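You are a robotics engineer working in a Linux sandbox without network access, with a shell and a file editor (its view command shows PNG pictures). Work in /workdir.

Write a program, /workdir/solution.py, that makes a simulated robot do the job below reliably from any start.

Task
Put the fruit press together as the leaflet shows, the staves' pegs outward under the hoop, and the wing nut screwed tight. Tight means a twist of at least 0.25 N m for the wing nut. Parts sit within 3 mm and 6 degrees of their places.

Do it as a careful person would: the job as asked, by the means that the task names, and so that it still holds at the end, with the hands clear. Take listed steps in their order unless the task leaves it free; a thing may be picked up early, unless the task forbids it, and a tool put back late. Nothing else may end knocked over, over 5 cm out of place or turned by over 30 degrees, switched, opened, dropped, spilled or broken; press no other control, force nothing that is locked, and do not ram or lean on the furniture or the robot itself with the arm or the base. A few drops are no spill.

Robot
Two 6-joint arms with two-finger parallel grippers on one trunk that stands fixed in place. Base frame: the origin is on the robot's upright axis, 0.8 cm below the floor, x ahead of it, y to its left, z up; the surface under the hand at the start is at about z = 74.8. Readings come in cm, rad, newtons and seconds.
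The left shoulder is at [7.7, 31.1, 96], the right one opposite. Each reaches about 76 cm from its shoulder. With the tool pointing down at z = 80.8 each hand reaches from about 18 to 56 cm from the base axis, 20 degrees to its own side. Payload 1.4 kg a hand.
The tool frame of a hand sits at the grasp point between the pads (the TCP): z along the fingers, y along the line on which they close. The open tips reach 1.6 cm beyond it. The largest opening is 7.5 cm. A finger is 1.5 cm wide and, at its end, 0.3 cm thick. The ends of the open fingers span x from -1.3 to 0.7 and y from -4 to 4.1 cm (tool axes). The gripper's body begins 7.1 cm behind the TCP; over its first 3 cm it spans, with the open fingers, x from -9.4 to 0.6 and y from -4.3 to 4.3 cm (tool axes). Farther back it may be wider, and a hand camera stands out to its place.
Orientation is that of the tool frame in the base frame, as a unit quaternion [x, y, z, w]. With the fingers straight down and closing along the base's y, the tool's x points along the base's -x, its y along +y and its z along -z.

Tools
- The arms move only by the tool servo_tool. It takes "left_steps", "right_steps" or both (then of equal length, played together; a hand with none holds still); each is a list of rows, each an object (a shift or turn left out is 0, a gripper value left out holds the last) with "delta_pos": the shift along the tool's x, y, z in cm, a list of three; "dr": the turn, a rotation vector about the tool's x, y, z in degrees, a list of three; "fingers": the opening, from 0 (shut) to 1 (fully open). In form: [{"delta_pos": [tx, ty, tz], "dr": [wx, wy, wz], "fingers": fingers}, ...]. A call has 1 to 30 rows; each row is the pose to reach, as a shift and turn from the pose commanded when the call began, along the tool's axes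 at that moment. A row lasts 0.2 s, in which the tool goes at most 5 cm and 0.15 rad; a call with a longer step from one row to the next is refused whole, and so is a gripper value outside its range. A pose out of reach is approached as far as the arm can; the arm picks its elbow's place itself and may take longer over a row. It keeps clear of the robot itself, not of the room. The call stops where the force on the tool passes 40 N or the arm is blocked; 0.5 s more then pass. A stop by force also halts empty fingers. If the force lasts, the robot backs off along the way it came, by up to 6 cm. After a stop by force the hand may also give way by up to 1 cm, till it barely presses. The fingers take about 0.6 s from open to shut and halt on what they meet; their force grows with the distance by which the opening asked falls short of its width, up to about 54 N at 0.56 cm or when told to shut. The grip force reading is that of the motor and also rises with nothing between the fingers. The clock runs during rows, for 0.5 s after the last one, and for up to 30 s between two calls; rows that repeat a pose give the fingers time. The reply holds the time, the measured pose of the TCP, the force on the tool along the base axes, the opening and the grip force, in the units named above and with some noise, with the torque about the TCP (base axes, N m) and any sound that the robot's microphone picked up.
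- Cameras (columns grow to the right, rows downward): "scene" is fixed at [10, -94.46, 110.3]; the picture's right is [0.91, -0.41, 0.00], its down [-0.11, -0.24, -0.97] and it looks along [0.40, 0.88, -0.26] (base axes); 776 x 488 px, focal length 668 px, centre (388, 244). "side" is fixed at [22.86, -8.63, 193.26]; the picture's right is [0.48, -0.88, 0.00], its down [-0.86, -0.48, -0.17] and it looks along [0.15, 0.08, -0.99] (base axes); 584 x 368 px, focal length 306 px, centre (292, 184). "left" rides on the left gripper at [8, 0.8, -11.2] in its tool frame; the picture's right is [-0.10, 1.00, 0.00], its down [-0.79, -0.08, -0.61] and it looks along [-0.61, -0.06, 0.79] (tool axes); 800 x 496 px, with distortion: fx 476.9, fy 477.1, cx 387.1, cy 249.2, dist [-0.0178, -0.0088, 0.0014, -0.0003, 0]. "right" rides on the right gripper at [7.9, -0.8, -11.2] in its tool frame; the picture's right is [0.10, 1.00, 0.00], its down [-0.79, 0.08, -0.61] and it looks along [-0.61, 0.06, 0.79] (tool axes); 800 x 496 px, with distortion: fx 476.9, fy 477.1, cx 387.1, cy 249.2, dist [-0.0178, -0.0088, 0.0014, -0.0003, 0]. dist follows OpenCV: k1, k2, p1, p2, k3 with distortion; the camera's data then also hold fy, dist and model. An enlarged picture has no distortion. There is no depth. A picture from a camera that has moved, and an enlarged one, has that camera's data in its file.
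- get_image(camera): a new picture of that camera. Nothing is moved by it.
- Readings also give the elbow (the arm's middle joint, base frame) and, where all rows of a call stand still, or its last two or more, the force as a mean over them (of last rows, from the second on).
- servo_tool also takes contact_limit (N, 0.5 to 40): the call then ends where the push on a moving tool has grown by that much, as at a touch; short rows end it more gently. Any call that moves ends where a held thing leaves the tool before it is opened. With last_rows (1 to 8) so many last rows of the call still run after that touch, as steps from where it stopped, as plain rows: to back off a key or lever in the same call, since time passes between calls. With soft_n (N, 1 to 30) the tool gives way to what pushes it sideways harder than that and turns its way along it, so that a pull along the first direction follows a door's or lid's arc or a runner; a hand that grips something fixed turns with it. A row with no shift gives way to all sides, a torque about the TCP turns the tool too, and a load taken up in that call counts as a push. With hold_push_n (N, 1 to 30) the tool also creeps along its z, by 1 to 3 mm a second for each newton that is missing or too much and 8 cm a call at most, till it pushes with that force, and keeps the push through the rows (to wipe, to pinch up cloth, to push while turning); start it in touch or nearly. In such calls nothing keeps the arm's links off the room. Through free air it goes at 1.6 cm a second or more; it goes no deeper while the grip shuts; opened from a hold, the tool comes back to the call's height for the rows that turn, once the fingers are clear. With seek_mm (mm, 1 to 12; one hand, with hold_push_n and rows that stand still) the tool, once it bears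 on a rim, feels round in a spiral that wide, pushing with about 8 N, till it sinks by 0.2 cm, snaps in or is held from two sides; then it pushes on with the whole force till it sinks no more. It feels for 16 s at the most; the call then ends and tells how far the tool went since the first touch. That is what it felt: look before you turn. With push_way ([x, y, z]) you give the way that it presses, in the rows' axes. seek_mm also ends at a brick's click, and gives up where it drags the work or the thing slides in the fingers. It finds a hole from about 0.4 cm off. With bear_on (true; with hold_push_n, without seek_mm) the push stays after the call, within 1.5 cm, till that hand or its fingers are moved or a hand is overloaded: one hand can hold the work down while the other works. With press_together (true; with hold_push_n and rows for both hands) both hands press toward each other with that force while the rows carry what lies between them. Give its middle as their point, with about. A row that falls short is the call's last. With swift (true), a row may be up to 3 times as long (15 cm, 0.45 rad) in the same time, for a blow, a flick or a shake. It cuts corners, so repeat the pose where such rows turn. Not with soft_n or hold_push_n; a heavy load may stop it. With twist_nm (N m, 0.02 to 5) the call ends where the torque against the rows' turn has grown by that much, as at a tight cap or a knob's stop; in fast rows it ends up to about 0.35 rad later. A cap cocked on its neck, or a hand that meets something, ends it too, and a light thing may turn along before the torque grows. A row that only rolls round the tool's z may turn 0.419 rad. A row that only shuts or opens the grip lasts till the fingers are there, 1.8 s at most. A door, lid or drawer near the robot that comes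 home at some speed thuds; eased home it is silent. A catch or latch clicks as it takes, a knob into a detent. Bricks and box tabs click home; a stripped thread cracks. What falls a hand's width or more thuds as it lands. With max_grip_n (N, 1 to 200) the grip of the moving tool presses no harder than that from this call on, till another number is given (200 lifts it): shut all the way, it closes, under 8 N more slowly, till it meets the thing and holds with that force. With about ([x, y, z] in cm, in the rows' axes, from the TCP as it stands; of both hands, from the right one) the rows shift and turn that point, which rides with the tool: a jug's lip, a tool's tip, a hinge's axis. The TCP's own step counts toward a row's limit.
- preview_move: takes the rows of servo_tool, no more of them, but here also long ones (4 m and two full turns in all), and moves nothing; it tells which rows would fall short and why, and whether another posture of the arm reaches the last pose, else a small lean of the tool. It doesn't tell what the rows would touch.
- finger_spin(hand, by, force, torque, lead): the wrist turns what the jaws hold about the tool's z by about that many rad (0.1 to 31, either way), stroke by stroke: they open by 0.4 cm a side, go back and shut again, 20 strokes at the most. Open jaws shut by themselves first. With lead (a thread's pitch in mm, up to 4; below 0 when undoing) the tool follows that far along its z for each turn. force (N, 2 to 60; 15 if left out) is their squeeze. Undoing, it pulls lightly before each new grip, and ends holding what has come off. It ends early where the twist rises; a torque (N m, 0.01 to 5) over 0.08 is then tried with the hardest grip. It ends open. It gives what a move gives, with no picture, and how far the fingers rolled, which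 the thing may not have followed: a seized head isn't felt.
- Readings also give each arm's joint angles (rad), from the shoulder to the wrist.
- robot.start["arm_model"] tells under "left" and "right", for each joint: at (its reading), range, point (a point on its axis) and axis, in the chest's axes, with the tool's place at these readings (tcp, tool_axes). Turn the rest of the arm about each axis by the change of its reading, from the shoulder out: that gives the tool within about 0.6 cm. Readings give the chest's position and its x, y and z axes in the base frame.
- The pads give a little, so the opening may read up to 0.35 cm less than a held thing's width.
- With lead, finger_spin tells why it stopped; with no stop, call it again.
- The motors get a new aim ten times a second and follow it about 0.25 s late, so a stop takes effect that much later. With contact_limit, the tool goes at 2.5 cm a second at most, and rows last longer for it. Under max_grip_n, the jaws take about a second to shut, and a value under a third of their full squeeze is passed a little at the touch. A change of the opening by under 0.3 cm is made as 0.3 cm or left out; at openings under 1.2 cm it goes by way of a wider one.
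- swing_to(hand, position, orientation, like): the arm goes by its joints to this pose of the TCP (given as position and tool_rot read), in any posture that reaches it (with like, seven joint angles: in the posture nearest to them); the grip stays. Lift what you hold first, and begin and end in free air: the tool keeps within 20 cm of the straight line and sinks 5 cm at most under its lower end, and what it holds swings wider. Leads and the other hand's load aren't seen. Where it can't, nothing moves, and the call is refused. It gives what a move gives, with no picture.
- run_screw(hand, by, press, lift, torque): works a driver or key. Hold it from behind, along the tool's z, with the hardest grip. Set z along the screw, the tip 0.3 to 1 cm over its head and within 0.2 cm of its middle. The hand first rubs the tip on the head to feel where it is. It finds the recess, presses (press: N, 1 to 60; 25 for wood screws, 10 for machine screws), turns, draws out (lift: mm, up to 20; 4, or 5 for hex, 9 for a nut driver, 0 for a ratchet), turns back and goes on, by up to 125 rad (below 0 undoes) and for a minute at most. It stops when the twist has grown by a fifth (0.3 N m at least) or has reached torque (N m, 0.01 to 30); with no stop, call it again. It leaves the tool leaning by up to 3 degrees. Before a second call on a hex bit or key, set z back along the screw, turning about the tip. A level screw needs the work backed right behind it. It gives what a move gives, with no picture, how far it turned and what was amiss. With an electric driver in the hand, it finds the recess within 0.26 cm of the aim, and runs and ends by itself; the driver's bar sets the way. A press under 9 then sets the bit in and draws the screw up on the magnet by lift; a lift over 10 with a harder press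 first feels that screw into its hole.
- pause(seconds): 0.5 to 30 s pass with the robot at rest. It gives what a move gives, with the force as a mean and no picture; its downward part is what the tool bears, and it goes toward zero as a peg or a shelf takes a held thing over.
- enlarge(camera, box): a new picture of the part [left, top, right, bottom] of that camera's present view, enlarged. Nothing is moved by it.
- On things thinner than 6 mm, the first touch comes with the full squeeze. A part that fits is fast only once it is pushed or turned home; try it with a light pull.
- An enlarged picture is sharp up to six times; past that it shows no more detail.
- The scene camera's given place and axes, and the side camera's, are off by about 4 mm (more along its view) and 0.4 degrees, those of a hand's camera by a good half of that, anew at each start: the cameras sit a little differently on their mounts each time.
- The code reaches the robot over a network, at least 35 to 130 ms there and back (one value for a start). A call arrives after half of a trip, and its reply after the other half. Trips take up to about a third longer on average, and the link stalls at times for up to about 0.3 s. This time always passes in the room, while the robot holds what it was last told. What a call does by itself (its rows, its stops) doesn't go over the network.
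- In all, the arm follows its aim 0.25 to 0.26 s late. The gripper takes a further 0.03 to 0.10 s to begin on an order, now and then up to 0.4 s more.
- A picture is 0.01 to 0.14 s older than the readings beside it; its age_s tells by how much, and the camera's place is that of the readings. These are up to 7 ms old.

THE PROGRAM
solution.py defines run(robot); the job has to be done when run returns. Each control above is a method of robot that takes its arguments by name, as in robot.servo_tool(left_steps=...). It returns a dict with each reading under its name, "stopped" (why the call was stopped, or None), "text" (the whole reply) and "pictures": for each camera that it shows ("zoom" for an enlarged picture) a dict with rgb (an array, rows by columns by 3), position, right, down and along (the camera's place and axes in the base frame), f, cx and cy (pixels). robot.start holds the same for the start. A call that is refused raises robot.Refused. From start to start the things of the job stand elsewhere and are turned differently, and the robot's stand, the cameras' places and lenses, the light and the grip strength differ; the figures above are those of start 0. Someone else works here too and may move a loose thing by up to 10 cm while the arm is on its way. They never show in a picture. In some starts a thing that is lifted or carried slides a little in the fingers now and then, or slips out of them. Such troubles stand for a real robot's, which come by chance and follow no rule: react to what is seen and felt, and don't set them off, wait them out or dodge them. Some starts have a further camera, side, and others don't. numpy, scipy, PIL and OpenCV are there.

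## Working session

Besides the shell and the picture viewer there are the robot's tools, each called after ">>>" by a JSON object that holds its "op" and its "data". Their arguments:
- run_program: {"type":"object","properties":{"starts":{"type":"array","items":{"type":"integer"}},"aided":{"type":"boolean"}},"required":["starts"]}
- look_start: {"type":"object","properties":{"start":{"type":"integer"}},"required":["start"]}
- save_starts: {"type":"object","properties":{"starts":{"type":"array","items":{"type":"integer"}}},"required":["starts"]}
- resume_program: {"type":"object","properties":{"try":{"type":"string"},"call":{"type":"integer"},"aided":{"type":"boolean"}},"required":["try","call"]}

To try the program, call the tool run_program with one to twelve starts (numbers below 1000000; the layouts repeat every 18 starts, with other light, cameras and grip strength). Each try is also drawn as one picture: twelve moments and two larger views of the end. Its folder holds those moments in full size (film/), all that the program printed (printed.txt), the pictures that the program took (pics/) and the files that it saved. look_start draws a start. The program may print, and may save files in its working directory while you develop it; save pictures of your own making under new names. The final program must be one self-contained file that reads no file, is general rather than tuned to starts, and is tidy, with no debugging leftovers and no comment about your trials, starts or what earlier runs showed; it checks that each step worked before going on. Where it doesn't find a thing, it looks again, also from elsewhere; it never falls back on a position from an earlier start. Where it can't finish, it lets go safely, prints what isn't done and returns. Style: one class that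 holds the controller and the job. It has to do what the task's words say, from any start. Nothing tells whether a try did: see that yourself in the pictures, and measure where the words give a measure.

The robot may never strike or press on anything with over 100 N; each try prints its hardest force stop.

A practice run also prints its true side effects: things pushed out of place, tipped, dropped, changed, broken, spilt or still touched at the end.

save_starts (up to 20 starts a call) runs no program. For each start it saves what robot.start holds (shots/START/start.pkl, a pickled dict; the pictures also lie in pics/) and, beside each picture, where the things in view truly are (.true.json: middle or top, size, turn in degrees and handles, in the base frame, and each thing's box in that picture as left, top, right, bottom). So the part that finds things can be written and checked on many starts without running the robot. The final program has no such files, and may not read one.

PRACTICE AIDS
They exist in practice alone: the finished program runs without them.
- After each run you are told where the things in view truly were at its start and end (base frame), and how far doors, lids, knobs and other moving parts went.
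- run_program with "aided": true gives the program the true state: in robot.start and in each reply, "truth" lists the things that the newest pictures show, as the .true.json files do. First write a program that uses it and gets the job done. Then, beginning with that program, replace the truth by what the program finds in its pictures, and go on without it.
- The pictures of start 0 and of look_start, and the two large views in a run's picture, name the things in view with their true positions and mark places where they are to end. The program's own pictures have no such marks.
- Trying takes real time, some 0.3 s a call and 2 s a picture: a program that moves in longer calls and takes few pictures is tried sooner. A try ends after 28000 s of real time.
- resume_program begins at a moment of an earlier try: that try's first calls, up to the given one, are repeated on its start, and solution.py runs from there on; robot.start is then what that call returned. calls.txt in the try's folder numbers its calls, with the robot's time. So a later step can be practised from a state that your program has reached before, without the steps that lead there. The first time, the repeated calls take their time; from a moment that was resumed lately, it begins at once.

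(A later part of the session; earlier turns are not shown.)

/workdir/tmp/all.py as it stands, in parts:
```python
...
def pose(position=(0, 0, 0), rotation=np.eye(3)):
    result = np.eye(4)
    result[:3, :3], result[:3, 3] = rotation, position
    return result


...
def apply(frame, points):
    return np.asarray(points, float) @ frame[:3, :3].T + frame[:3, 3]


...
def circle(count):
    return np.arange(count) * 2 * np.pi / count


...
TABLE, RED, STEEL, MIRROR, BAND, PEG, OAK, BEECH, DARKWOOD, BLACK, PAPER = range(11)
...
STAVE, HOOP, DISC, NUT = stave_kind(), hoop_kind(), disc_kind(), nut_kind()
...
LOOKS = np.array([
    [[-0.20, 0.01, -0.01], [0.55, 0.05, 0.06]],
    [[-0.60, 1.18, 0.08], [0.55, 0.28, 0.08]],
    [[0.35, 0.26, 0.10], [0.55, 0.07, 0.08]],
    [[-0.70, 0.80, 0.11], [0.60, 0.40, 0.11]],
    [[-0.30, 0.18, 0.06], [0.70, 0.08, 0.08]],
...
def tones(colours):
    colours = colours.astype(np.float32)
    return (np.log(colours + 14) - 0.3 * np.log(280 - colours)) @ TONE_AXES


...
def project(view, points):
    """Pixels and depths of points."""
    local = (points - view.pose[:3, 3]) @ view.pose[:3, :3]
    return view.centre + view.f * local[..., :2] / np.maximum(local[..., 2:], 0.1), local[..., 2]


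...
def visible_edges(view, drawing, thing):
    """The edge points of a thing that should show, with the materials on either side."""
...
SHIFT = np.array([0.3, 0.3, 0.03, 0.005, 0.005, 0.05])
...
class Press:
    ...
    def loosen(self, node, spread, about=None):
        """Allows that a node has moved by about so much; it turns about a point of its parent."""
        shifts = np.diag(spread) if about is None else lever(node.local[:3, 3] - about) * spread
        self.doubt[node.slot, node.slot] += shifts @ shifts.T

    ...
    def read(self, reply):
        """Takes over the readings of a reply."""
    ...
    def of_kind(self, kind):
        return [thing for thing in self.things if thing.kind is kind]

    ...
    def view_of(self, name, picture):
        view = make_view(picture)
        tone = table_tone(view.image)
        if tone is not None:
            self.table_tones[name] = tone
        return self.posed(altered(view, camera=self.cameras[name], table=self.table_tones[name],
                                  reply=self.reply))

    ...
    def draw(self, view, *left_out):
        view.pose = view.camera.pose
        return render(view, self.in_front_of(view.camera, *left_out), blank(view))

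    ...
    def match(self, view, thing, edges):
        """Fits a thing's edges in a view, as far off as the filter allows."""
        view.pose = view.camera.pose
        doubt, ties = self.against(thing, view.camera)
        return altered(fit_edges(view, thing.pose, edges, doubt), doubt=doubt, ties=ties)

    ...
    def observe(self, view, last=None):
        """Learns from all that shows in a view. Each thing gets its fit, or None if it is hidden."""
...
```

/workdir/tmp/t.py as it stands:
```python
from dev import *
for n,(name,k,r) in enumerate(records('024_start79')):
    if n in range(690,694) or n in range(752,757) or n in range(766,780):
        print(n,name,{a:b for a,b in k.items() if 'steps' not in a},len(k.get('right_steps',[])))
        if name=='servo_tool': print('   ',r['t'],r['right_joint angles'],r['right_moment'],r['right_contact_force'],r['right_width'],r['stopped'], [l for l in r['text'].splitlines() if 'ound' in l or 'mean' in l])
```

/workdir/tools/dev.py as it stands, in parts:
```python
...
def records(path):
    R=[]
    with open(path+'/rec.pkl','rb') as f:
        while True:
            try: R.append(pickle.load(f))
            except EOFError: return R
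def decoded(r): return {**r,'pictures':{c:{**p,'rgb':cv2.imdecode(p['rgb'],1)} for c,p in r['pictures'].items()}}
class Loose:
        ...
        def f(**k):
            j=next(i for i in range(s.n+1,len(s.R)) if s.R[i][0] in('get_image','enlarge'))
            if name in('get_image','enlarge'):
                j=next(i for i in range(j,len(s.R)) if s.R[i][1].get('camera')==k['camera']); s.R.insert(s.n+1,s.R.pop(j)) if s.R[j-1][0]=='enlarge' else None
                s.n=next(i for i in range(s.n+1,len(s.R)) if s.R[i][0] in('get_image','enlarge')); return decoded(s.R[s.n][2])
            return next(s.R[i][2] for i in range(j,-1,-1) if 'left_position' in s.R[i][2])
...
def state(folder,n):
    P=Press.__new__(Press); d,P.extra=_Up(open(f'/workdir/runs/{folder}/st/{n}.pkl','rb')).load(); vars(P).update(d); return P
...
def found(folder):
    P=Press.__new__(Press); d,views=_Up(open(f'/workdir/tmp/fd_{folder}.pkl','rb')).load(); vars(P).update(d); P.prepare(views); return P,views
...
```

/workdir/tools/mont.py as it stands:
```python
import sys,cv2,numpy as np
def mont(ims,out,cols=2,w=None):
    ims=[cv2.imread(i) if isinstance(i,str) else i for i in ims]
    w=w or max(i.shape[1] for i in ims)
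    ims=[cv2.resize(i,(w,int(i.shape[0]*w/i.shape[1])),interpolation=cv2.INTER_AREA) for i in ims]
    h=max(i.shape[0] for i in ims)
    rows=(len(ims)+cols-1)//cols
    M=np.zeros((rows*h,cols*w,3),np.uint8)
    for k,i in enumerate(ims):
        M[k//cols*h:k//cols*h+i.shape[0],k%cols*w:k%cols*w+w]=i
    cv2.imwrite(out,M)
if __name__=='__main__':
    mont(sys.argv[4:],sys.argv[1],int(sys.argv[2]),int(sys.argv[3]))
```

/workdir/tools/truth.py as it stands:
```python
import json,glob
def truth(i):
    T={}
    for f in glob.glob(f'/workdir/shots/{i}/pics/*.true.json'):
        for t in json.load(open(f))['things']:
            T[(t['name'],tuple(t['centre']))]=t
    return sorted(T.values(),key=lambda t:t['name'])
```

```bash
cd /workdir && sed -i "s/records('024/records('runs\/024/" tmp/t.py && ./py tmp/t.py; cat tools/dev.py
```

```text
690 servo_tool {} 10
    1125.1 [0.67, 0.515, 0.0, 1.454, 1.152, 1.552, -1.372] [0.02, 0.09, 0.06] [-0.2, -1.0, 3.1] 5.21 None ['left_mean force: [-0.27, 0.26, 2.47]', 'right_mean force: [0.66, -0.66, 2.13]']
691 servo_tool {} 3
    1126.5 [0.67, 0.517, 0.0, 1.456, 1.152, 1.552, -1.37] [0.15, 0.06, 0.1] [1.7, 0.4, 4.1] 2.64 None ['left_mean force: [-0.17, 0.83, 1.88]', 'right_mean force: [0.42, -0.41, 3.35]']
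692 servo_tool {'twist_nm': 0.25} 20
    1128.1 [0.668, 0.529, 0.0, 1.433, 1.161, 1.552, -1.283] [0.4, -0.06, -0.1] [1.7, -0.2, 1.1] 2.64 stopped in row 4 (right hand): the torque grew by the amount asked; the commanded pose is now the measured one []
693 servo_tool {} 3
    1129.2 [0.668, 0.529, 0.0, 1.433, 1.161, 1.552, -1.281] [0.28, -0.04, 0.04] [0.1, -0.7, 0.2] 2.64 None ['left_mean force: [0.05, 0.03, 0.28]', 'right_mean force: [-0.07, -0.94, 0.43]']
752 servo_tool {} 3
    1214.1 [0.667, 0.536, 0.0, 1.429, 1.15, 1.553, -1.204] [0.04, 0.26, 0.05] [0.9, -0.3, 3.6] 2.64 None ['left_mean force: [-0.08, -0.46, 0.12]', 'right_mean force: [0.94, -0.36, 2.95]']
753 servo_tool {'twist_nm': 0.25} 20
    1219.5 [0.607, 0.649, 0.0, 1.25, 1.222, 1.557, -0.382] [0.27, -0.24, 0.1] [-7.4, -5.9, -2.2] 2.64 None []
754 servo_tool {'twist_nm': 0.25} 20
    1224.0 [0.522, 0.642, 0.0, 1.257, 1.211, 1.56, 0.48] [0.19, -0.05, 0.07] [6.8, 3.2, 1.4] 2.64 None []
755 servo_tool {'twist_nm': 0.25} 20
    1228.6 [0.466, 0.52, 0.0, 1.454, 1.141, 1.566, 1.396] [0.36, -0.23, 0.1] [5.2, 1.0, -0.4] 2.64 None []
756 servo_tool {'twist_nm': 0.25} 10
    1231.2 [0.463, 0.469, 0.0, 1.531, 1.117, 1.566, 1.71] [-0.27, -0.1, 0.16] [5.5, 3.7, 0.3] 2.64 None ['left_mean force: [-0.08, -0.21, -0.06]', 'right_mean force: [5.75, 3.79, 0.56]']
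766 servo_tool {} 10
    1246.8 [0.663, 0.532, 0.0, 1.442, 1.14, 1.55, -1.234] [0.02, 0.08, 0.06] [0.2, -0.8, 2.5] 5.21 None ['left_mean force: [0.14, -0.28, 0.23]', 'right_mean force: [0.78, -0.62, 2.26]']
767 servo_tool {} 3
    1248.3 [0.663, 0.532, 0.0, 1.442, 1.141, 1.548, -1.232] [0.0, 0.63, 0.01] [1.7, 0.5, 4.5] 2.64 None ['left_mean force: [-0.16, -0.01, 0.18]', 'right_mean force: [1.56, -0.01, 4.75]']
768 servo_tool {'twist_nm': 0.25} 20
    1253.3 [0.614, 0.641, 0.0, 1.272, 1.222, 1.574, -0.44] [0.08, -0.01, 0.54] [-6.7, -5.9, -2.4] 2.85 None []
769 servo_tool {'twist_nm': 0.25} 20
    1255.9 [0.583, 0.66, 0.0, 1.241, 1.251, 1.571, -0.108] [0.18, 0.27, 0.0] [1.5, 0.5, 1.7] 2.67 stopped in row 10 (right hand): the torque grew by the amount asked; the commanded pose is now the measured one []
770 servo_tool {} 3
    1257.1 [0.583, 0.66, 0.0, 1.241, 1.251, 1.571, -0.108] [0.04, 0.11, 0.13] [0.4, -0.9, 0.4] 2.67 None ['left_mean force: [0.24, 0.07, 0.31]', 'right_mean force: [0.71, -0.36, 1.37]']
771 servo_tool {} 3
    1258.2 [0.581, 0.66, 0.0, 1.241, 1.253, 1.571, -0.106] [0.08, 0.13, 0.24] [-0.1, -0.8, 0.5] 2.67 None ['left_mean force: [0.25, -0.01, 0.26]', 'right_mean force: [-1.4, -0.95, 0.24]']
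772 servo_tool {} 3
    1259.4 [0.581, 0.66, 0.0, 1.241, 1.253, 1.571, -0.106] [0.0, 0.23, 0.37] [-2.0, -2.3, -0.6] 2.67 None ['left_mean force: [-0.21, -0.23, 0.57]', 'right_mean force: [-1.94, -2.12, -0.04]']
773 servo_tool {} 3
    1260.6 [0.581, 0.66, 0.0, 1.241, 1.253, 1.571, -0.105] [0.19, 0.22, 0.47] [-1.1, -2.0, 0.7] 2.67 None ['left_mean force: [0.28, -0.18, 0.23]', 'right_mean force: [-2.09, -1.94, 0.5]']
774 servo_tool {} 3
    1261.8 [0.581, 0.66, 0.0, 1.241, 1.253, 1.571, -0.103] [0.22, 0.28, 0.61] [-2.4, -1.8, 1.4] 2.67 None ['left_mean force: [-0.14, -0.36, 0.08]', 'right_mean force: [-1.64, -2.44, 0.57]']
775 servo_tool {} 3
    1262.9 [0.581, 0.66, 0.0, 1.241, 1.253, 1.571, -0.101] [0.13, 0.22, 0.87] [-0.7, -2.2, 1.4] 2.67 None ['left_mean force: [-0.01, 0.06, 0.3]', 'right_mean force: [-1.58, -1.89, 0.57]']
776 servo_tool {} 4
    1264.3 [0.581, 0.66, 0.0, 1.241, 1.251, 1.571, -0.106] [0.02, 0.11, 0.02] [-1.4, -0.8, -0.8] 2.67 None []
777 servo_tool {} 3
    1265.7 [0.581, 0.66, 0.0, 1.241, 1.251, 1.571, -0.106] [0.0, 0.03, -0.01] [-2.6, -2.1, 0.1] 5.15 None ['left_mean force: [-0.12, -0.05, -0.01]', 'right_mean force: [-2.52, -1.28, -0.54]']
778 servo_tool {} 8
    1267.9 [0.583, 0.66, 0.0, 1.063, 1.428, 1.571, -0.108] [0.04, -0.01, -0.03] [-7.0, -4.4, -2.5] 5.15 None ['left_mean force: [0.4, -0.44, 0.24]', 'right_mean force: [-7.49, -4.66, -3.01]']
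779 get_image {'camera': 'right'} 0
import sys,os,pickle,json,time,glob
sys.path.insert(0,'/workdir/tools')
exec(compile(''.join(open(f).read() for f in sorted(glob.glob('/workdir/src/*.py'))),'/workdir/tmp/all.py','exec'))
open('/workdir/tmp/all.py','w').write(''.join(open(f).read() for f in sorted(glob.glob('/workdir/src/*.py'))))
from mont import mont
from truth import truth
np.set_printoptions(precision=3,suppress=True,linewidth=200)
exec(open('/workdir/tools/devfun.py').read())
def records(path):
    R=[]
    with open(path+'/rec.pkl','rb') as f:
        while True:
            try: R.append(pickle.load(f))
            except EOFError: return R
def decoded(r): return {**r,'pictures':{c:{**p,'rgb':cv2.imdecode(p['rgb'],1)} for c,p in r['pictures'].items()}}
class Loose:
    """replays a record picture by picture"""
    Refused=KeyError
    def __init__(s,path): s.R=records(path); s.start=decoded(s.R[0][2]); s.n=0
    def __getattr__(s,name):
        def f(**k):
            j=next(i for i in range(s.n+1,len(s.R)) if s.R[i][0] in('get_image','enlarge'))
            if name in('get_image','enlarge'):
                j=next(i for i in range(j,len(s.R)) if s.R[i][1].get('camera')==k['camera']); s.R.insert(s.n+1,s.R.pop(j)) if s.R[j-1][0]=='enlarge' else None
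                s.n=next(i for i in range(s.n+1,len(s.R)) if s.R[i][0] in('get_image','enlarge')); return decoded(s.R[s.n][2])
            return next(s.R[i][2] for i in range(j,-1,-1) if 'left_position' in s.R[i][2])
        return f
Press.debug=lambda s,v:None; Press.trace=lambda s,*a:None; Press.keep=lambda s,*a:None
Press.note=lambda s,*a,level=1:print(*a) if level<=VERB[0] else None
VERB=[1]
def surveyed(path):
    P=Press(Loose(path)); out=[]
    def keep(n,v): out.append(v); raise StopIteration
    P.keep=keep; P.route=lambda arm,goal:goal[None]
    try: P.survey()
    except StopIteration: pass
    return P,out[0]
def refit(P,views,kind,make,par,rounds=6,sig=.3):
    """fits shape parameters; make(**par) gives a shape"""
    names=list(par); p0=dict(par)
    for it in range(rounds):
        s=kind.shape=make(**par); D=[]
        for n in names:
            e=make(**{**par,n:par[n]+1e-4}).ends; D.append((e[s.edge,0]+s.along[:,None]*(e[s.edge,1]-e[s.edge,0])-s.points)/1e-4)
        D=np.array(D); H=np.eye(len(names))/sig**2; g=np.array([p0[n]-par[n] for n in names])/sig**2; sup=[]
        for v,others,things in views:
            d=render(v,others,blank(v))
            for t in things:
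                e=visible_edges(v,d,t)
                if len(e.points)<30: continue
                W=np.diag([.1]*3+[.004]*3)**2; f=fit_edges(v,t.pose,e,W); sup.append(f.support)
                blur=max(1.2,6*(1-1.3*it/rounds))*v.f/apart(v.pose,t.pose)[0]/13
                pl,wo=find_steps(v,e,project(v,apply(t.pose,e.points))[0],int(3*blur)+2); b=wo*np.exp(-.5*((pl-(f.slopes@f.step)[:,None]*(it>rounds/2))/blur)**2)
                m=pl[np.arange(len(b)),b.argmax(1)]; w=b.max(1)/(b.max(1)+.25)/blur**2/3
                J=np.c_[f.slopes,np.einsum('pnj,nj->np',D[:,e.index],f.slopes[:,:3]@t.pose[:3,:3])]
                A=J.T*w@J; c=J.T*w@m; K=A[6:,:6]@inverse(A[:6,:6]+inverse(W)); H+=A[6:,6:]-K@A[:6,6:]; g+=c[6:]-K@c[:6]
        for n,x in zip(names,np.linalg.solve(H,g)): par[n]+=float(x)
        print(np.mean(sup).round(2),end=' ')
    print(kind.name,{n:round(x,2) for n,x in par.items()})
def traces(path):
    R=[]
    with open(path+'/trace.pkl','rb') as f:
        while True:
            try: R.append(pickle.load(f))
            except EOFError: return R
def start_of(path): return pickle.load(open(path+'/rec.pkl','rb'))[2]
_KINDS=[PAN,PLATE,BLOCK,DRILLED,STAVE,HOOP,DISC,NUT,RACK,LEAFLET]
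class _Up(pickle.Unpickler):
    def persistent_load(s,n): return next(k for k in _KINDS if k.name==n)
def state(folder,n):
    P=Press.__new__(Press); d,P.extra=_Up(open(f'/workdir/runs/{folder}/st/{n}.pkl','rb')).load(); vars(P).update(d); return P
def plan_map(P,sites=(),out='tmp/a.jpg',k=3):
    im=np.where(P.table>0,230,90).astype(np.uint8)
    im=cv2.cvtColor(cv2.resize(im,None,fx=k,fy=k,interpolation=0),cv2.COLOR_GRAY2BGR)
    def dot(p,c,r=0): q=((p-CORNER)/CELL*k).astype(int); cv2.circle(im,(int(q[1]),int(q[0])),r,c,-1)
    for t in P.things:
        if not t.lost:
            for p in apply(t.pose,t.kind.shape.points): dot(p,(0,0,255))
    for s in sites: dot(s[-1][:3,3],(0,160,0),2)
    for a in P.arms: dot(P.foot(a)+(5,0,0),(255,0,0),5)
    im=im[::-1,::-1]
    if out: cv2.imwrite(out,im)
    return im
class _Pk(pickle.Pickler):
    def persistent_id(s,o): return next((k.name for k in _KINDS if k is o),None) if type(o) is SimpleNamespace else None
def cached(folder):
    f=f'/workdir/tmp/sv_{folder}.pkl'
    if not os.path.exists(f):
        P,views=surveyed('/workdir/runs/'+folder)
        for v in views: del v.drawing
        _Pk(open(f,'wb')).dump(({k:v for k,v in vars(P).items() if k not in('robot','keep','route')},views))
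    P=Press.__new__(Press); d,views=_Up(open(f,'rb')).load(); vars(P).update(d); P.prepare(views); return P,views
def end_truth(folder):
    import re
    L=int(folder.split('start')[1]); T=[dict(t) for t in truth(L%18)]
    if L==49: [t for t in T if t['name']=='press pan'][0]['centre']=np.add([t for t in T if t['name']=='press pan'][0]['centre'],(-2.5,-5.4,0))
    return T
def true_things(P,L):
    T=truth(L%18); z=[t for t in T if t['name']=='press pan'][0]; G=P.pan.pose@inverse(true_pose(z))
    return [SimpleNamespace(kind=KIND[t['name']],pose=G@true_pose(t)) for t in T]
def found(folder):
    P=Press.__new__(Press); d,views=_Up(open(f'/workdir/tmp/fd_{folder}.pkl','rb')).load(); vars(P).update(d); P.prepare(views); return P,views
def crops(P,views,point,things,out='tmp/a.jpg',r=14,cols=6,w=260):
    ims=[]
    for k,v in enumerate(views):
        px,d=project(v,np.array(point,float))
        if d<3 or not inside(v,px,-30): continue
        im=overlay(P,v,1,things); h=int(r*v.f/d); im=cv2.getRectSubPix(im,(2*h,2*h),tuple(map(float,np.clip(px,0,v.size-1))))
        im=cv2.resize(im,(w,w),interpolation=cv2.INTER_CUBIC); cv2.putText(im,str(k),(5,20),0,.7,(255,255,255),2); ims.append(im)
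    while len(ims)%cols: ims.append(np.zeros((w,w,3),np.uint8))
    cv2.imwrite(out,np.vstack([np.hstack(ims[i:i+cols]) for i in range(0,len(ims),cols)]))
```

```bash
cd /workdir && cat src/b_mesh.py src/d_vision.py tools/devfun.py
```

```text
# ---------------------------------------------------------------- shapes

TABLE, RED, STEEL, MIRROR, BAND, PEG, OAK, BEECH, DARKWOOD, BLACK, PAPER = range(11)


def loft(rings, stuff, closed=False, top=None):
    """A solid through a row of outlines: its corners, faces and the faces' materials."""
    rings = np.asarray(rings, float)
    count, size = rings.shape[:2]
    index = np.arange(count * size).reshape(count, size)
    faces = [[index[i, j], index[i, (j + 1) % size],
              index[(i + 1) % count, (j + 1) % size], index[(i + 1) % count, j]]
             for i in range(count if closed else count - 1) for j in range(size)]
    if not closed:
        faces += [list(index[0, ::-1]), list(index[-1])]
    corners = rings.reshape(-1, 3)
    if sum(area_vector(corners[face]) @ corners[face[0]] for face in faces) < 0:
        faces = [face[::-1] for face in faces]
    stuffs = [stuff] * (len(faces) - 1) + [stuff if top is None else top]
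    return corners, faces, stuffs


def area_vector(outline):
    return np.cross(outline, np.roll(outline, -1, axis=0)).sum(0) / 2


def prism(outline, low, high, stuff, top=None):
    return loft([[(x, y, z) for x, y in outline] for z in (low, high)], stuff, top=top)


def box(xs, ys, zs, stuff, top=None):
    outline = [(xs[0], ys[0]), (xs[1], ys[0]), (xs[1], ys[1]), (xs[0], ys[1])]
    return prism(outline, *zs, stuff, top)


def lathe(profile, sides, stuff, hollow=False):
    angles = np.arange(sides) * 2 * np.pi / sides
    return loft([[(r * np.cos(a), r * np.sin(a), z) for a in angles] for r, z in profile],
                stuff, closed=hollow)


def placed(frame, solid):
    return (apply(frame, solid[0]),) + solid[1:]


def make_shape(solids, spacing=0.25):
    """Joins solids into a mesh, with points along its edges for the fitting."""
    corners, faces, stuffs = [], [], []
    for points, polygons, materials in solids:
        faces += [np.array(polygon) + len(corners) for polygon in polygons]
        corners += list(points)
        stuffs += materials
    corners = np.array(corners)
    normals = unit([area_vector(corners[face]) for face in faces])
    sides = {}
    for k, face in enumerate(faces):
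        for a, b in zip(face, np.roll(face, -1)):
            sides.setdefault((min(a, b), max(a, b)), []).append(k)
    ends, sides = corners[np.array(list(sides))], np.array(list(sides.values()))
    spans = ends[:, 1] - ends[:, 0]
    counts = np.round(np.linalg.norm(spans, axis=1) / spacing).astype(int)
    edge = np.repeat(np.arange(len(ends)), counts)
    along = np.concatenate([(np.arange(n) + 0.5) / max(n, 1) for n in counts])
    return SimpleNamespace(
        corners=corners, faces=faces, normals=normals, stuffs=np.array(stuffs),
        anchors=corners[[face[0] for face in faces]],
        points=ends[edge, 0] + along[:, None] * spans[edge],
        ends=ends, edge=edge, along=along,  # DEV
        ways=unit(spans)[edge], sides=normals[sides[edge]])


def block(xs, ys, zs, rounding=0, wall=np.inf):
    """An obstacle: a box whose upright edges may be rounded and which may be hollow."""
    spans = np.array([xs, ys, zs], float)
    return np.r_[spans.mean(1), np.ptp(spans, axis=1) / 2, rounding, wall]


def column(radius, zs, wall=np.inf):
    return block((-radius, radius), (-radius, radius), zs, radius, wall)


def distance_to(blocks, points):
    """Signed distance from points to the nearest of some obstacles."""
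    nearest = np.inf
    for *box_, rounding, wall in blocks:
        x, y, z = np.moveaxis(np.abs(points - box_[:3]) - box_[3:] + (rounding, rounding, 0), -1, 0)
        flat = corner_distance(x, y) - rounding
        nearest = np.minimum(nearest, corner_distance(np.maximum(flat, -flat - wall), z))
    return nearest


def corner_distance(a, b):
    return np.where((a > 0) & (b > 0), np.sqrt(a * a + b * b), np.maximum(a, b))


# ---------------------------------------------------------------- pictures

# Per material: brightness, redness and blueness against the table's (logarithms), and their spread.
LOOKS = np.array([
    [[-0.20, 0.01, -0.01], [0.55, 0.05, 0.06]],
    [[-0.60, 1.18, 0.08], [0.55, 0.28, 0.08]],
    [[0.35, 0.26, 0.10], [0.55, 0.07, 0.08]],
    [[-0.70, 0.80, 0.11], [0.60, 0.40, 0.11]],
    [[-0.30, 0.18, 0.06], [0.70, 0.08, 0.08]],
    [[-0.85, 0.38, 0.02], [0.50, 0.20, 0.22]],
    [[-0.05, 0.54, -0.26], [0.60, 0.09, 0.11]],
    [[0.40, 0.41, -0.15], [0.65, 0.07, 0.08]],
    [[-0.35, 0.62, 0.02], [0.60, 0.12, 0.07]],
    [[-0.60, 0.25, 0.17], [0.55, 0.06, 0.08]],
    [[0.70, 0.28, 0.12], [0.60, 0.07, 0.08]]], np.float32)
TONE_AXES = np.array([[1 / 3, 1, 0], [1 / 3, -1, -1], [1 / 3, 0, 1]], np.float32)
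GUESSES = np.vstack([np.zeros(6), np.random.default_rng(0).normal(size=(700, 6))])


def tones(colours):
    colours = colours.astype(np.float32)
    return (np.log(colours + 14) - 0.3 * np.log(280 - colours)) @ TONE_AXES


def likeness(tone, stuff):
    """How well tones, taken against the table's, suit a material, from 0 to 1."""
    odd = (tone - LOOKS[stuff, 0]) / LOOKS[stuff, 1]
    return np.square(np.square(8 / (8 + np.einsum("...i,...i", odd, odd))))


def table_tone(image):
    """The tone of the green table top in a picture, or None where too little of it shows."""
    tone = tones(image[::4, ::4]).reshape(-1, 3)
    green = -tone[:, 1] - 0.7 * tone[:, 2]
    chosen = (green > max(0.17, 0.6 * np.percentile(green, 97))) & (tone[:, 1] < 0)
    return np.median(tone[chosen], axis=0) if chosen.mean() > 0.04 else None


def camera_pose(picture):
    axes = np.array([picture[key] for key in ("right", "down", "along")], float).T
    return pose(picture["position"], Rotation.from_matrix(axes).as_matrix())


def make_view(picture):
    """A picture, a little smoothed and without distortion."""
    image = np.ascontiguousarray(picture["rgb"])
    f, centre = picture["f"], np.array([picture["cx"], picture["cy"]]) - 0.5
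    if picture.get("dist") is not None:
        lens = np.array([[f, 0, centre[0]], [0, picture.get("fy", f), centre[1]], [0, 0, 1]])
        ideal = np.array([[f, 0, centre[0]], [0, f, centre[1]], [0, 0, 1]])
        maps = cv2.initUndistortRectifyMap(lens, np.array(picture["dist"], float), None, ideal,
                                           image.shape[1::-1], cv2.CV_32FC1)
        image = cv2.remap(image, *maps, cv2.INTER_CUBIC, borderMode=cv2.BORDER_REPLICATE)
    return SimpleNamespace(image=cv2.GaussianBlur(image, (0, 0), 0.7), f=f, centre=centre,
                           size=np.array(image.shape[1::-1]))


def altered(thing, **changes):
    return SimpleNamespace(**{**vars(thing), **changes})


def project(view, points):
    """Pixels and depths of points."""
    local = (points - view.pose[:3, 3]) @ view.pose[:3, :3]
    return view.centre + view.f * local[..., :2] / np.maximum(local[..., 2:], 0.1), local[..., 2]


def inside(view, pixels, margin=0):
    return ((pixels >= margin) & (pixels <= view.size - 1 - margin)).all(-1)


def pick_pixels(image, pixels):
    columns = np.clip(np.rint(pixels[..., 0]), 0, image.shape[1] - 1).astype(int)
    rows = np.clip(np.rint(pixels[..., 1]), 0, image.shape[0] - 1).astype(int)
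    return image[rows, columns]


def on_level(view, pixels, height):
    """Where the rays through pixels meet a level plane."""
    flat = (np.asarray(pixels, float) - view.centre) / view.f
    rays = np.concatenate([flat, np.ones_like(flat[..., :1])], -1) @ view.pose[:3, :3].T
    return view.pose[:3, 3] + rays * (height - view.pose[2, 3]) / np.minimum(rays[..., 2:], -1e-3)


def cropped(view, thing):
    """The part of a view, and of its drawing, around a thing."""
    pixels = project(view, apply(thing.pose, thing.kind.outline))[0]
    low = np.clip(pixels.min(0) - 30, 0, view.size - 10).astype(int)
    high = np.clip(pixels.max(0) + 30, low + 10, view.size).astype(int)
    window, drawing = np.s_[low[1]:high[1], low[0]:high[0]], view.drawing
    return altered(view, image=view.image[window], centre=view.centre - low, size=high - low,
                   drawing=altered(drawing, nearness=drawing.nearness[window],
                                   face_at=drawing.face_at[window]))


def blank(view):
    return SimpleNamespace(nearness=np.full(view.size[::-1], 1e-3, np.float32), owners=[0],
                           face_at=np.zeros(view.size[::-1], np.int16), stuffs=[TABLE], normals=[UP])


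def render(view, things, under):
    """Adds things to a drawing: per pixel the nearness (1 / depth) and face, per face what it is."""
    nearness, face_at = under.nearness.copy(), under.face_at.copy()
    columns, rows = ((np.arange(n) - c).astype(np.float32) for n, c in zip(view.size, view.centre))
    owners, stuffs, normals, first = [under.owners], [under.stuffs], [under.normals], len(under.owners)
    for thing in things:
        shape = thing.kind.shape
        pixels, depths = project(view, apply(thing.pose, shape.corners))
        if depths.max() < 1 or (pixels.max(0) < 0).any() or (pixels.min(0) > view.size).any():
            continue
        frame = inverse(view.pose) @ thing.pose
        outward = shape.normals @ frame[:3, :3].T
        offsets = (outward * apply(frame, shape.anchors)).sum(1)
        for k in np.flatnonzero(offsets < -1e-3):
            outline, depth = pixels[shape.faces[k]], depths[shape.faces[k]].tolist()
            left, top = np.maximum(outline.min(0), 0).astype(int)
            right, bottom = np.minimum(outline.max(0) + 2, view.size).astype(int)
            if left >= right or top >= bottom or min(depth) < 2:
                continue
            mask = np.zeros((bottom - top, right - left), np.uint8)
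            cv2.fillPoly(mask, [np.rint((outline - (left, top)) * 16).astype(np.int32)], 1, shift=4)
            a, b, c = (outward[k] / offsets[k] / (view.f, view.f, 1)).tolist()
            plane = np.clip(a * columns[left:right] + c + b * rows[top:bottom, None],
                            1 / max(depth), 1 / min(depth))
            window = np.s_[top:bottom, left:right]
            front = mask.view(bool) & (plane > nearness[window])
            np.copyto(nearness[window], plane, where=front)
            face_at[window][front] = first + k
        owners.append([id(thing)] * len(shape.faces))
        stuffs.append(shape.stuffs)
        normals.append(shape.normals @ thing.pose[:3, :3].T)
        first += len(shape.faces)
    return SimpleNamespace(nearness=nearness, face_at=face_at, owners=np.concatenate(owners),
                           stuffs=np.concatenate(stuffs), normals=np.concatenate(normals))


def visible_edges(view, drawing, thing):
    """The edge points of a thing that should show, with the materials on either side."""
    shape = thing.kind.shape
    eye = apply(inverse(thing.pose), view.pose[:3, 3])
    front = np.einsum("nij,nj->ni", shape.sides, eye - shape.points) > 0
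    sharp = (shape.sides[:, 0] * shape.sides[:, 1]).sum(1) < 0.6
    chosen = np.flatnonzero((front[:, 0] != front[:, 1]) | (sharp & front.all(1)))
    points = shape.points[chosen]
    pixels, depths = project(view, apply(thing.pose, points))
    run = project(view, apply(thing.pose, points + 0.01 * shape.ways[chosen]))[0] - pixels
    across = unit(run[:, ::-1] * (1, -1))
    keep = inside(view, pixels, 4) & (depths > 2) & (length(run) * depths / view.f > 0.002)
    beside = pixels[:, None] + np.array([-1.6, 1.6, -4, 4])[:, None] * across[:, None]
    faces = pick_pixels(drawing.face_at, beside)
    gaps = 1 / pick_pixels(drawing.nearness, beside) - depths[:, None]
    own = drawing.owners[faces] == id(thing)
    keep &= (gaps[:, :2].max(1) > -0.05 - 2 * depths / view.f) & own[:, :2].any(1)
    keep &= ~(~own & (gaps < -0.6)).any(1)
    stuffs, normals = drawing.stuffs[faces[:, :2]], drawing.normals[faces[:, :2]]
    keep &= (stuffs[:, 0] != stuffs[:, 1]) | ((normals[:, 0] * normals[:, 1]).sum(1) < 0.85)
    return SimpleNamespace(points=points[keep], across=across[keep], stuffs=stuffs[keep],
                           index=chosen[keep],  # DEV
                           own=own[keep, :2], share=keep.sum() / max(len(keep), 1))


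def find_steps(view, edges, pixels, reach):
    """Across each edge point, within reach pixels: where the colour steps, and how aptly."""
    offsets = np.arange(-reach - 3, reach + 4)
    line = pixels[:, None] + offsets[:, None] * edges.across[:, None]
    along = (edges.across[:, ::-1] * (1, -1))[:, None]
    values = sum(cv2.remap(view.image, (line + k * along).astype(np.float32), None, cv2.INTER_LINEAR,
                           borderMode=cv2.BORDER_REPLICATE) / np.float32(3) for k in (-1.5, 0, 1.5))
    tone, slope = tones(values) - view.table, length(values[:, 2:] - values[:, :-2])
    before, here, after = slope[:, 1:-3], slope[:, 2:-2], slope[:, 3:-1]
    contrast = here / (length(values[:, 3:-3]) + 40)
    vague = 0.1 + 0.4 * np.clip(np.abs(tone[..., 0] + 0.05) / 0.6 - 1.1, 0, 1)
    suits = [np.maximum(likeness(tone[:, window], edges.stuffs[:, [side]]) ** 0.6,
                        vague[:, window] + 0.17 * ~edges.own[:, [side]])
             for side, window in enumerate((np.s_[1:-5], np.s_[5:-1]))]
    worth = contrast ** 2 / (contrast ** 2 + 0.08 ** 2) * np.minimum(suits[0] * suits[1] * 2, 1)
    shift = 0.5 * (after - before) / np.maximum(2 * here - before - after, 1e-3)
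    return offsets[3:-3] + np.clip(shift, -0.5, 0.5), worth * ((here >= before) & (here > after))


def fit_edges(view, frame, edges, doubt):
    """Fits the edges of a thing at frame, whose place against the camera has covariance doubt.

    Gives the step that the thing should take, what the picture alone says of it (an information
    matrix and vector), and the share of the edges that were found.
    """
    points = apply(frame, edges.points)
    pixels, depths = project(view, points)
    inward = -((pixels - view.centre) * edges.across).sum(1)
    push = (np.c_[view.f * edges.across, inward] / depths[:, None]) @ view.pose[:3, :3].T
    slopes = np.c_[push, np.cross(points - frame[:3, 3], push)]
    grain = max(1.0, 0.035 * view.f / depths.mean())
    unsure = np.percentile(np.sqrt(((slopes @ doubt) * slopes).sum(1)), 90)
    reach = int(min(2.5 * unsure + 3 * grain + 1, 60))
    places, worth = find_steps(view, edges, pixels, reach)
    root, trust, step = np.linalg.cholesky(doubt), inverse(doubt), np.zeros(6)
    some, scale = np.arange(0, len(points), len(points) // 200 + 1), 1.2
    while scale * unsure > 1.5 * grain:
        blur = max(grain, scale * unsure / 4)
        field = ndimage.gaussian_filter1d(worth[some], blur, axis=1, mode="constant") * 2.5 * blur
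        field = np.pad(field / (field + 0.5), ((0, 0), (1, 1)))
        tries = step + scale * GUESSES @ root.T
        cells = np.clip(tries @ slopes[some].T + reach + 1.5, 0, 2 * reach + 2).astype(int)
        merit = field[np.arange(len(some)), cells].mean(1) - 0.003 * ((tries @ trust) * tries).sum(1)
        step, scale = tries[merit.argmax()], scale * 0.6
    for blur in np.array([2, 1.5, 1.2, 1, 1]) * grain:
        belief = worth * np.exp(-0.5 * ((places - (slopes @ step)[:, None]) / blur) ** 2)
        found = 1.25 * belief.max(1) / (belief.max(1) + 0.25)
        weighted = slopes.T * found / blur ** 2 / max(3, found.sum() / 80)
        information = weighted @ slopes
        pull = weighted @ places[np.arange(len(points)), belief.argmax(1)]
        step = np.linalg.solve(information + trust, pull)
    plain = np.where(edges.stuffs[:, 0] == edges.stuffs[:, 1], 0.25, 1)
    peg = (found - 0.4) @ (edges.own & (edges.stuffs == PEG)).any(1) / 20
    return SimpleNamespace(step=step, information=information, pull=pull, peg=peg,
                           found=found, miss=places[np.arange(len(points)), belief.argmax(1)], slopes=slopes,  # DEV
                           support=np.average(found, weights=plain), weight=edges.share * plain.mean())


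def in_sight(view, points):
    """The pixels of points, and which of them nothing in the view's drawing hides."""
    pixels, depths = project(view, points)
    shown = inside(view, pixels) & (depths > 3)
    shown[shown] = pick_pixels(view.drawing.nearness, pixels[shown]) * depths[shown] < 1
    return pixels, shown


def evidence(view, stuff):
    """At half size: how much a view speaks for a material, not the table or what is drawn."""
    tone = tones(view.image[::2, ::2]) - view.table
    drawn = view.drawing.stuffs[view.drawing.face_at[::2, ::2]]
    suits, known = likeness(tone, stuff), np.maximum(likeness(tone, TABLE), likeness(tone, drawn))
    return (suits - known) / (suits + known + 0.05)


# ---------------------------------------------------------------- searching

CELL = 0.6
CORNER, CELLS = np.array([12, -72, 0.3]), np.array([132, 240, 26])
SPOTS = CORNER + CELL * np.moveaxis(np.indices((*CELLS[:2], 1)), 0, -1)[:, :, 0]


def cell_of(points):
    cells = np.clip(np.rint((points - CORNER) / CELL), 0, CELLS - 1).astype(np.int32)
    return tuple(np.moveaxis(cells, -1, 0))


def table_top(views):
    """For each column of cells, how far it is inside the table's edges."""
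    green = np.zeros(CELLS[:2], bool)
    for view in views:
        pixels, shown = in_sight(view, SPOTS)
        green |= shown & (likeness(tones(pick_pixels(view.image, pixels)) - view.table, TABLE) > 0.4)
    patches = ndimage.label(ndimage.binary_opening(green, iterations=6))[0]
    largest = patches == np.bincount(patches.ravel(), patches.ravel() > 0).argmax()
    top = cv2.fillConvexPoly(np.zeros(green.shape, np.uint8), cv2.convexHull(np.argwhere(largest.T)), 1)
    return CELL * (ndimage.distance_transform_edt(top) - ndimage.distance_transform_edt(1 - top))


def volume_of(stuff, views, region, top):
    """How much the views speak for a material in each cell over a region, up to a height."""
    points = CORNER + CELL * np.argwhere(region[..., None] & (np.arange(CELLS[2]) * CELL < top + 1))
    votes, counts = np.zeros((2, len(points)))
    for view in views:
        pixels, shown = in_sight(view, points)
        if not shown.any():
            continue
        slop = 0.15 * view.f / np.median(length(points[shown][::20] - view.pose[:3, 3]))
        picture = cv2.dilate(evidence(view, stuff), None, iterations=int(slop + 0.5))
        vote = pick_pixels(picture, pixels[shown] / 2)
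        votes[shown] += np.minimum(vote, 2 * vote)
        counts += shown
        open_ = votes > -4.5
        points, votes, counts = points[open_], votes[open_], counts[open_]
    volume = np.full(CELLS, -1, np.float32)
    volume[cell_of(points)] = np.maximum(votes / (counts + 0.5), -1)
    return volume


def guesses_for(kind, volume, stances, count):
    """The poses at which a kind suits a volume best. A stance at height nan may be at any."""
    some = spread_out(kind.outline, kind.size / 3.5 if kind.mass else 2)
    outline, outward, found = kind.outline[some], kind.outward[some], []
    good = np.argwhere(volume > max(volume.max() - 0.8, -0.5))
    good = CORNER + CELL * good[np.argsort(-volume[tuple(good.T)])]
    for stance in stances:
        inner, outer = ((outline + k * outward) @ stance[:3, :3].T for k in (-0.3, 1.4))
        seeds = good - inner[np.abs(inner[:, 2] - 1).argmin()]
        if np.isnan(stance[2, 3]):
            seeds = seeds[:600:2]
        else:
            seeds = seeds[np.abs(seeds[:, 2] - stance[2, 3]) <= CELL / 2][:3000]
            seeds[:, 2] = stance[2, 3]
            inner, outer = (points[np.abs(points[:, 2] + stance[2, 3] - 7) < 8]
                            for points in (inner, outer))
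        scores = volume[cell_of(seeds[:, None] + inner[:8])].mean(1)
        seeds = seeds[np.argsort(-scores)[:60 + len(seeds) // 3]]
        scores = volume[cell_of(seeds[:, None] + inner)].mean(1) \
            - 0.6 * volume[cell_of(seeds[:, None] + outer)].mean(1)
        for _ in range(min(count, len(seeds))):
            found.append((scores.max(), pose(seeds[scores.argmax()], stance[:3, :3])))
            scores[length(seeds - seeds[scores.argmax()]) < 1.5] = -9
    guesses = []
    for score, frame in sorted(found, key=lambda pair: -pair[0]):
        if score < 0.1 or len(guesses) == count:
            break
        distance, angle = apart(np.reshape(guesses, (-1, 1, 4, 4)), frame @ kind.twins)
        if (distance[:, 0] < 2).sum() < 3 and not ((distance < 2) & (angle < 0.6)).any():
            guesses.append(frame)
    return guesses


def best_views(thing, views, count):
    """The views that show most of a thing."""
    def worth(view):
        share = in_sight(view, apply(thing.pose, thing.kind.outline))[1].mean()
        return (share - 0.15) * min(view.f / apart(view.pose, thing.pose)[0], 12)
    return [view for view in sorted(views, key=worth)[:-count - 1:-1] if worth(view) > 0]


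def try_out(kind, frame, views, spread):
    """Fits a guess to views. Its merit grows with all that the views confirm of it."""
    guess = SimpleNamespace(kind=kind, pose=frame, merit=-1.0, support=0.0)
    wobble = np.diag([0.2] * 3 + [0.005] * 3) ** 2
    for scale in (1, 0.6, 0.3):
        doubt, results = spread @ spread.T * scale ** 2, [(0, 1e-3, 0)]
        for view in (cropped(view, guess) for view in views):
            drawing = render(view, [guess], view.drawing)
            edges = visible_edges(view, drawing, guess)
            if len(edges.points) > 20:
                fit = fit_edges(view, guess.pose, edges, doubt + wobble)
                gain = doubt @ inverse(np.eye(6) + fit.information @ (doubt + wobble))
                guess.pose = nudged(guess.pose, gain @ fit.pull)
                doubt = doubt - gain @ fit.information @ doubt
                covered = drawing.face_at[::2, ::2] >= len(view.drawing.owners)
                colour = evidence(view, kind.stuff)[covered].sum() / (covered.sum() + 1)
                results.append((fit.support + 0.3 * min(colour - 0.3, 0), fit.weight, fit.peg))
        supports, weights, pegs = np.transpose(results)
        guess.peg = pegs @ (supports > FOUND)
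        guess.pegs = pegs[1:] * (supports[1:] > FOUND)  # DEV
        guess.support, guess.merit = np.average(supports, weights=weights), (supports - 0.35) @ weights
        if guess.support < 0.5 - 0.2 * scale:
            break
    return guess


def try_around(kind, frame, views, spread):
    """The best of some fits that begin around a frame."""
    return max((try_out(kind, nudged(frame, spread @ step), views, 0.6 * spread)
                for step in GUESSES[:12]), key=lambda guess: guess.merit)


def overlaps(thing, other):
    """Tells whether a thing would lie in another one. The fixed things have hollows."""
    points = apply(inverse(other.pose) @ thing.pose, thing.kind.outline - 0.4 * thing.kind.outward)
    return (distance_to(other.kind.blocks, points) < 0).mean() > (0.02 if other.kind.mass else 0.3)


def turned_round(rests, size):
    return [turn(angle) @ rest for rest in rests for angle in circle(int(5 * min(size, 18)))]


KIND={'press pan':PAN,'oak stave':STAVE,'steel hoop':HOOP,'half plate':PLATE,'beech block':BLOCK,'drilled block':DRILLED,'iron disc':DISC}
def true_pose(t):
    P=pose(t['centre'])@turn(t['yaw']*DEG); k=KIND[t['name']]
    return P@pose((0,1.3,-7.5) if k is PAN else (0,.45,0) if k is STAVE else PLATE_MIDDLE-(0,2.6,1.8) if k is PLATE else (0,0,0))
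def start(i): return pickle.load(open(f'/workdir/shots/{i}/start.pkl','rb'))
def overlay(P,view,scale=1,things=None):
    im=cv2.cvtColor(view.image,cv2.COLOR_RGB2BGR)
    im=cv2.resize(im,None,fx=scale,fy=scale,interpolation=cv2.INTER_CUBIC)
    B=things or P.scenery(view.camera.parent)+P.arms; d=render(view,B,blank(view))
    for b in B:
        e=visible_edges(view,d,b); f=getattr(b,'fit',None); px=project(view,apply(b.pose,e.points))[0]
        c=(255,255,0) if f and f.support>FOUND else (255,0,255) if f else (0,200,255)
        for p in px: cv2.circle(im,tuple(np.rint(((p+.5)*scale-.5)*16).astype(int)),10,c,-1,cv2.LINE_AA,4)
        if f and len(px): cv2.putText(im,'%d/%d'%(f.support*100,f.weight*100),tuple((px.mean(0)*scale).astype(int)),0,.45,(255,255,255),1,cv2.LINE_AA)
    return im

def compare(P,T):
    """found things against the truth"""
    z=[t for t in T if t['name']=='press pan'][0]; G=true_pose(z)@inverse(P.pan.pose); out=[]
    for t in T:
        c=[b for b in P.things if b.kind is KIND[t['name']] and not b.lost]
        if not c: out.append(t['name']+' MISSING'); continue
        b=min(c,key=lambda b:apart(G@b.pose,true_pose(t))[0]); d,a=apart(G@b.pose@b.kind.twins,true_pose(t))
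        out.append('%s %.1f/%d'%(b.kind.name[:2],d[0],a.min()/DEG)+('!!!' if d[0]>1 or a.min()>.3 else ''))
    return ' '.join(out)+' lost:'+str([b.kind.name for b in P.things if b.lost])
```

```bash
cd /workdir && cat > tmp/t.py <<'E'
from dev import *
R=records('runs/024_start79')
ims=[]
for n,d in((532,262),(536,264),(572,278)):
    im=cv2.imdecode(R[n][2]['pictures']['right']['rgb'],1)[...,::-1]
    ov=cv2.imread('runs/024_start79/dbg/%03d.jpg'%d)
    ims.append(np.vstack([cv2.resize(x[20:380,250:530],None,fx=1.6,fy=1.6,interpolation=cv2.INTER_CUBIC) for x in(im,ov)]))
cv2.imwrite('tmp/a.jpg',np.hstack(ims))
E
./py tmp/t.py
```

```text
(no output)
```

View /workdir/tmp/a.jpg

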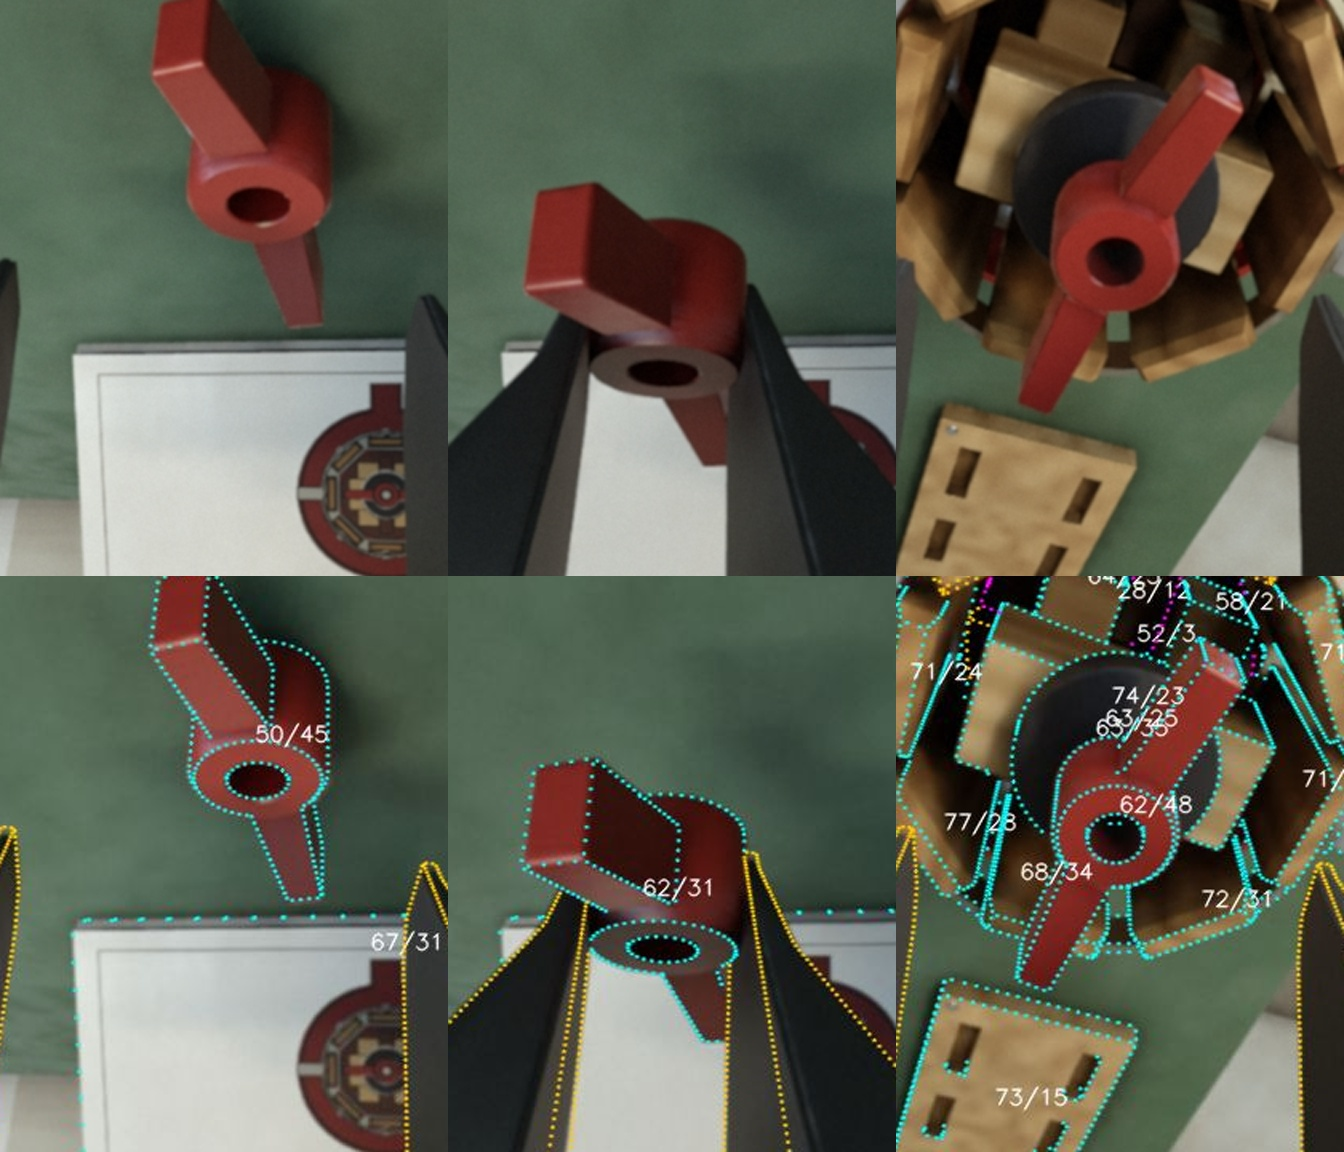

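```bash
cd /workdir && cat > tmp/t.py <<'E'
from dev import *
R=records('runs/024_start79')
for looks in (LOOKS[RED].copy(),[[-0.45,1.0,0.08],[0.55,0.38,0.08]],[[-0.45,0.95,0.08],[0.6,0.45,0.1]]):
    LOOKS[RED]=looks
    P=state('024_start79',530); nut=P.of_kind(NUT)[0]
    P.read(R[531][2]); v=P.view_of('right',decoded(R[532][2])['pictures']['right']); P.loosen(nut,SHIFT)
    for _ in range(2):
        P.observe(v,nut); print(nut.fit.support,nut.pose[:3,3])
    d=P.draw(v); m=ndimage.binary_erosion(d.owners[d.face_at]==id(nut),iterations=3)
    t=(tones(v.image)-v.table)[m]; print(np.percentile(t,[5,25,50,75,95],axis=0).T)
    e=visible_edges(v,d,nut); f=P.match(v,nut,e); out=e.stuffs[:,0]!=e.stuffs[:,1]; print(f.found[out].mean(),f.found[~out].mean(),out.mean())
im=cv2.resize(v.image[...,::-1],None,fx=3,fy=3)
for p,k in zip(project(v,apply(nut.pose,e.points))[0],f.found): cv2.circle(im,tuple(((p+.5)*3).astype(int)),2,(0,255*k,255*(1-k)),-1)
cv2.imwrite('tmp/a.jpg',im[:750,900:1500])
E
./py tmp/t.py
```

```text
0.5020225039499469 [ 61.594 -20.946   1.528]
0.5410472053937501 [ 61.577 -20.942   1.547]
[[-1.261 -0.915 -0.306 -0.053  0.03 ]
 [ 0.752  0.907  1.048  1.181  1.355]
 [ 0.005  0.056  0.077  0.105  0.205]]
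0.5402191202309267 0.6928991669358991 0.5211864406779662
0.5878458065529066 [ 61.591 -20.943   1.532]
0.651316301948479 [ 61.569 -20.938   1.554]
[[-1.261 -0.917 -0.309 -0.053  0.03 ]
 [ 0.752  0.905  1.048  1.181  1.355]
 [ 0.005  0.056  0.077  0.105  0.205]]
0.6701547820582066 0.7534462173320501 0.5191489361702127
0.6139815587157162 [ 61.589 -20.942   1.534]
0.689172064730872 [ 61.567 -20.937   1.556]
[[-1.261 -0.917 -0.309 -0.053  0.03 ]
 [ 0.752  0.905  1.048  1.181  1.355]
 [ 0.005  0.056  0.077  0.105  0.205]]
0.7033140435072813 0.7774156015274497 0.5191489361702127
```

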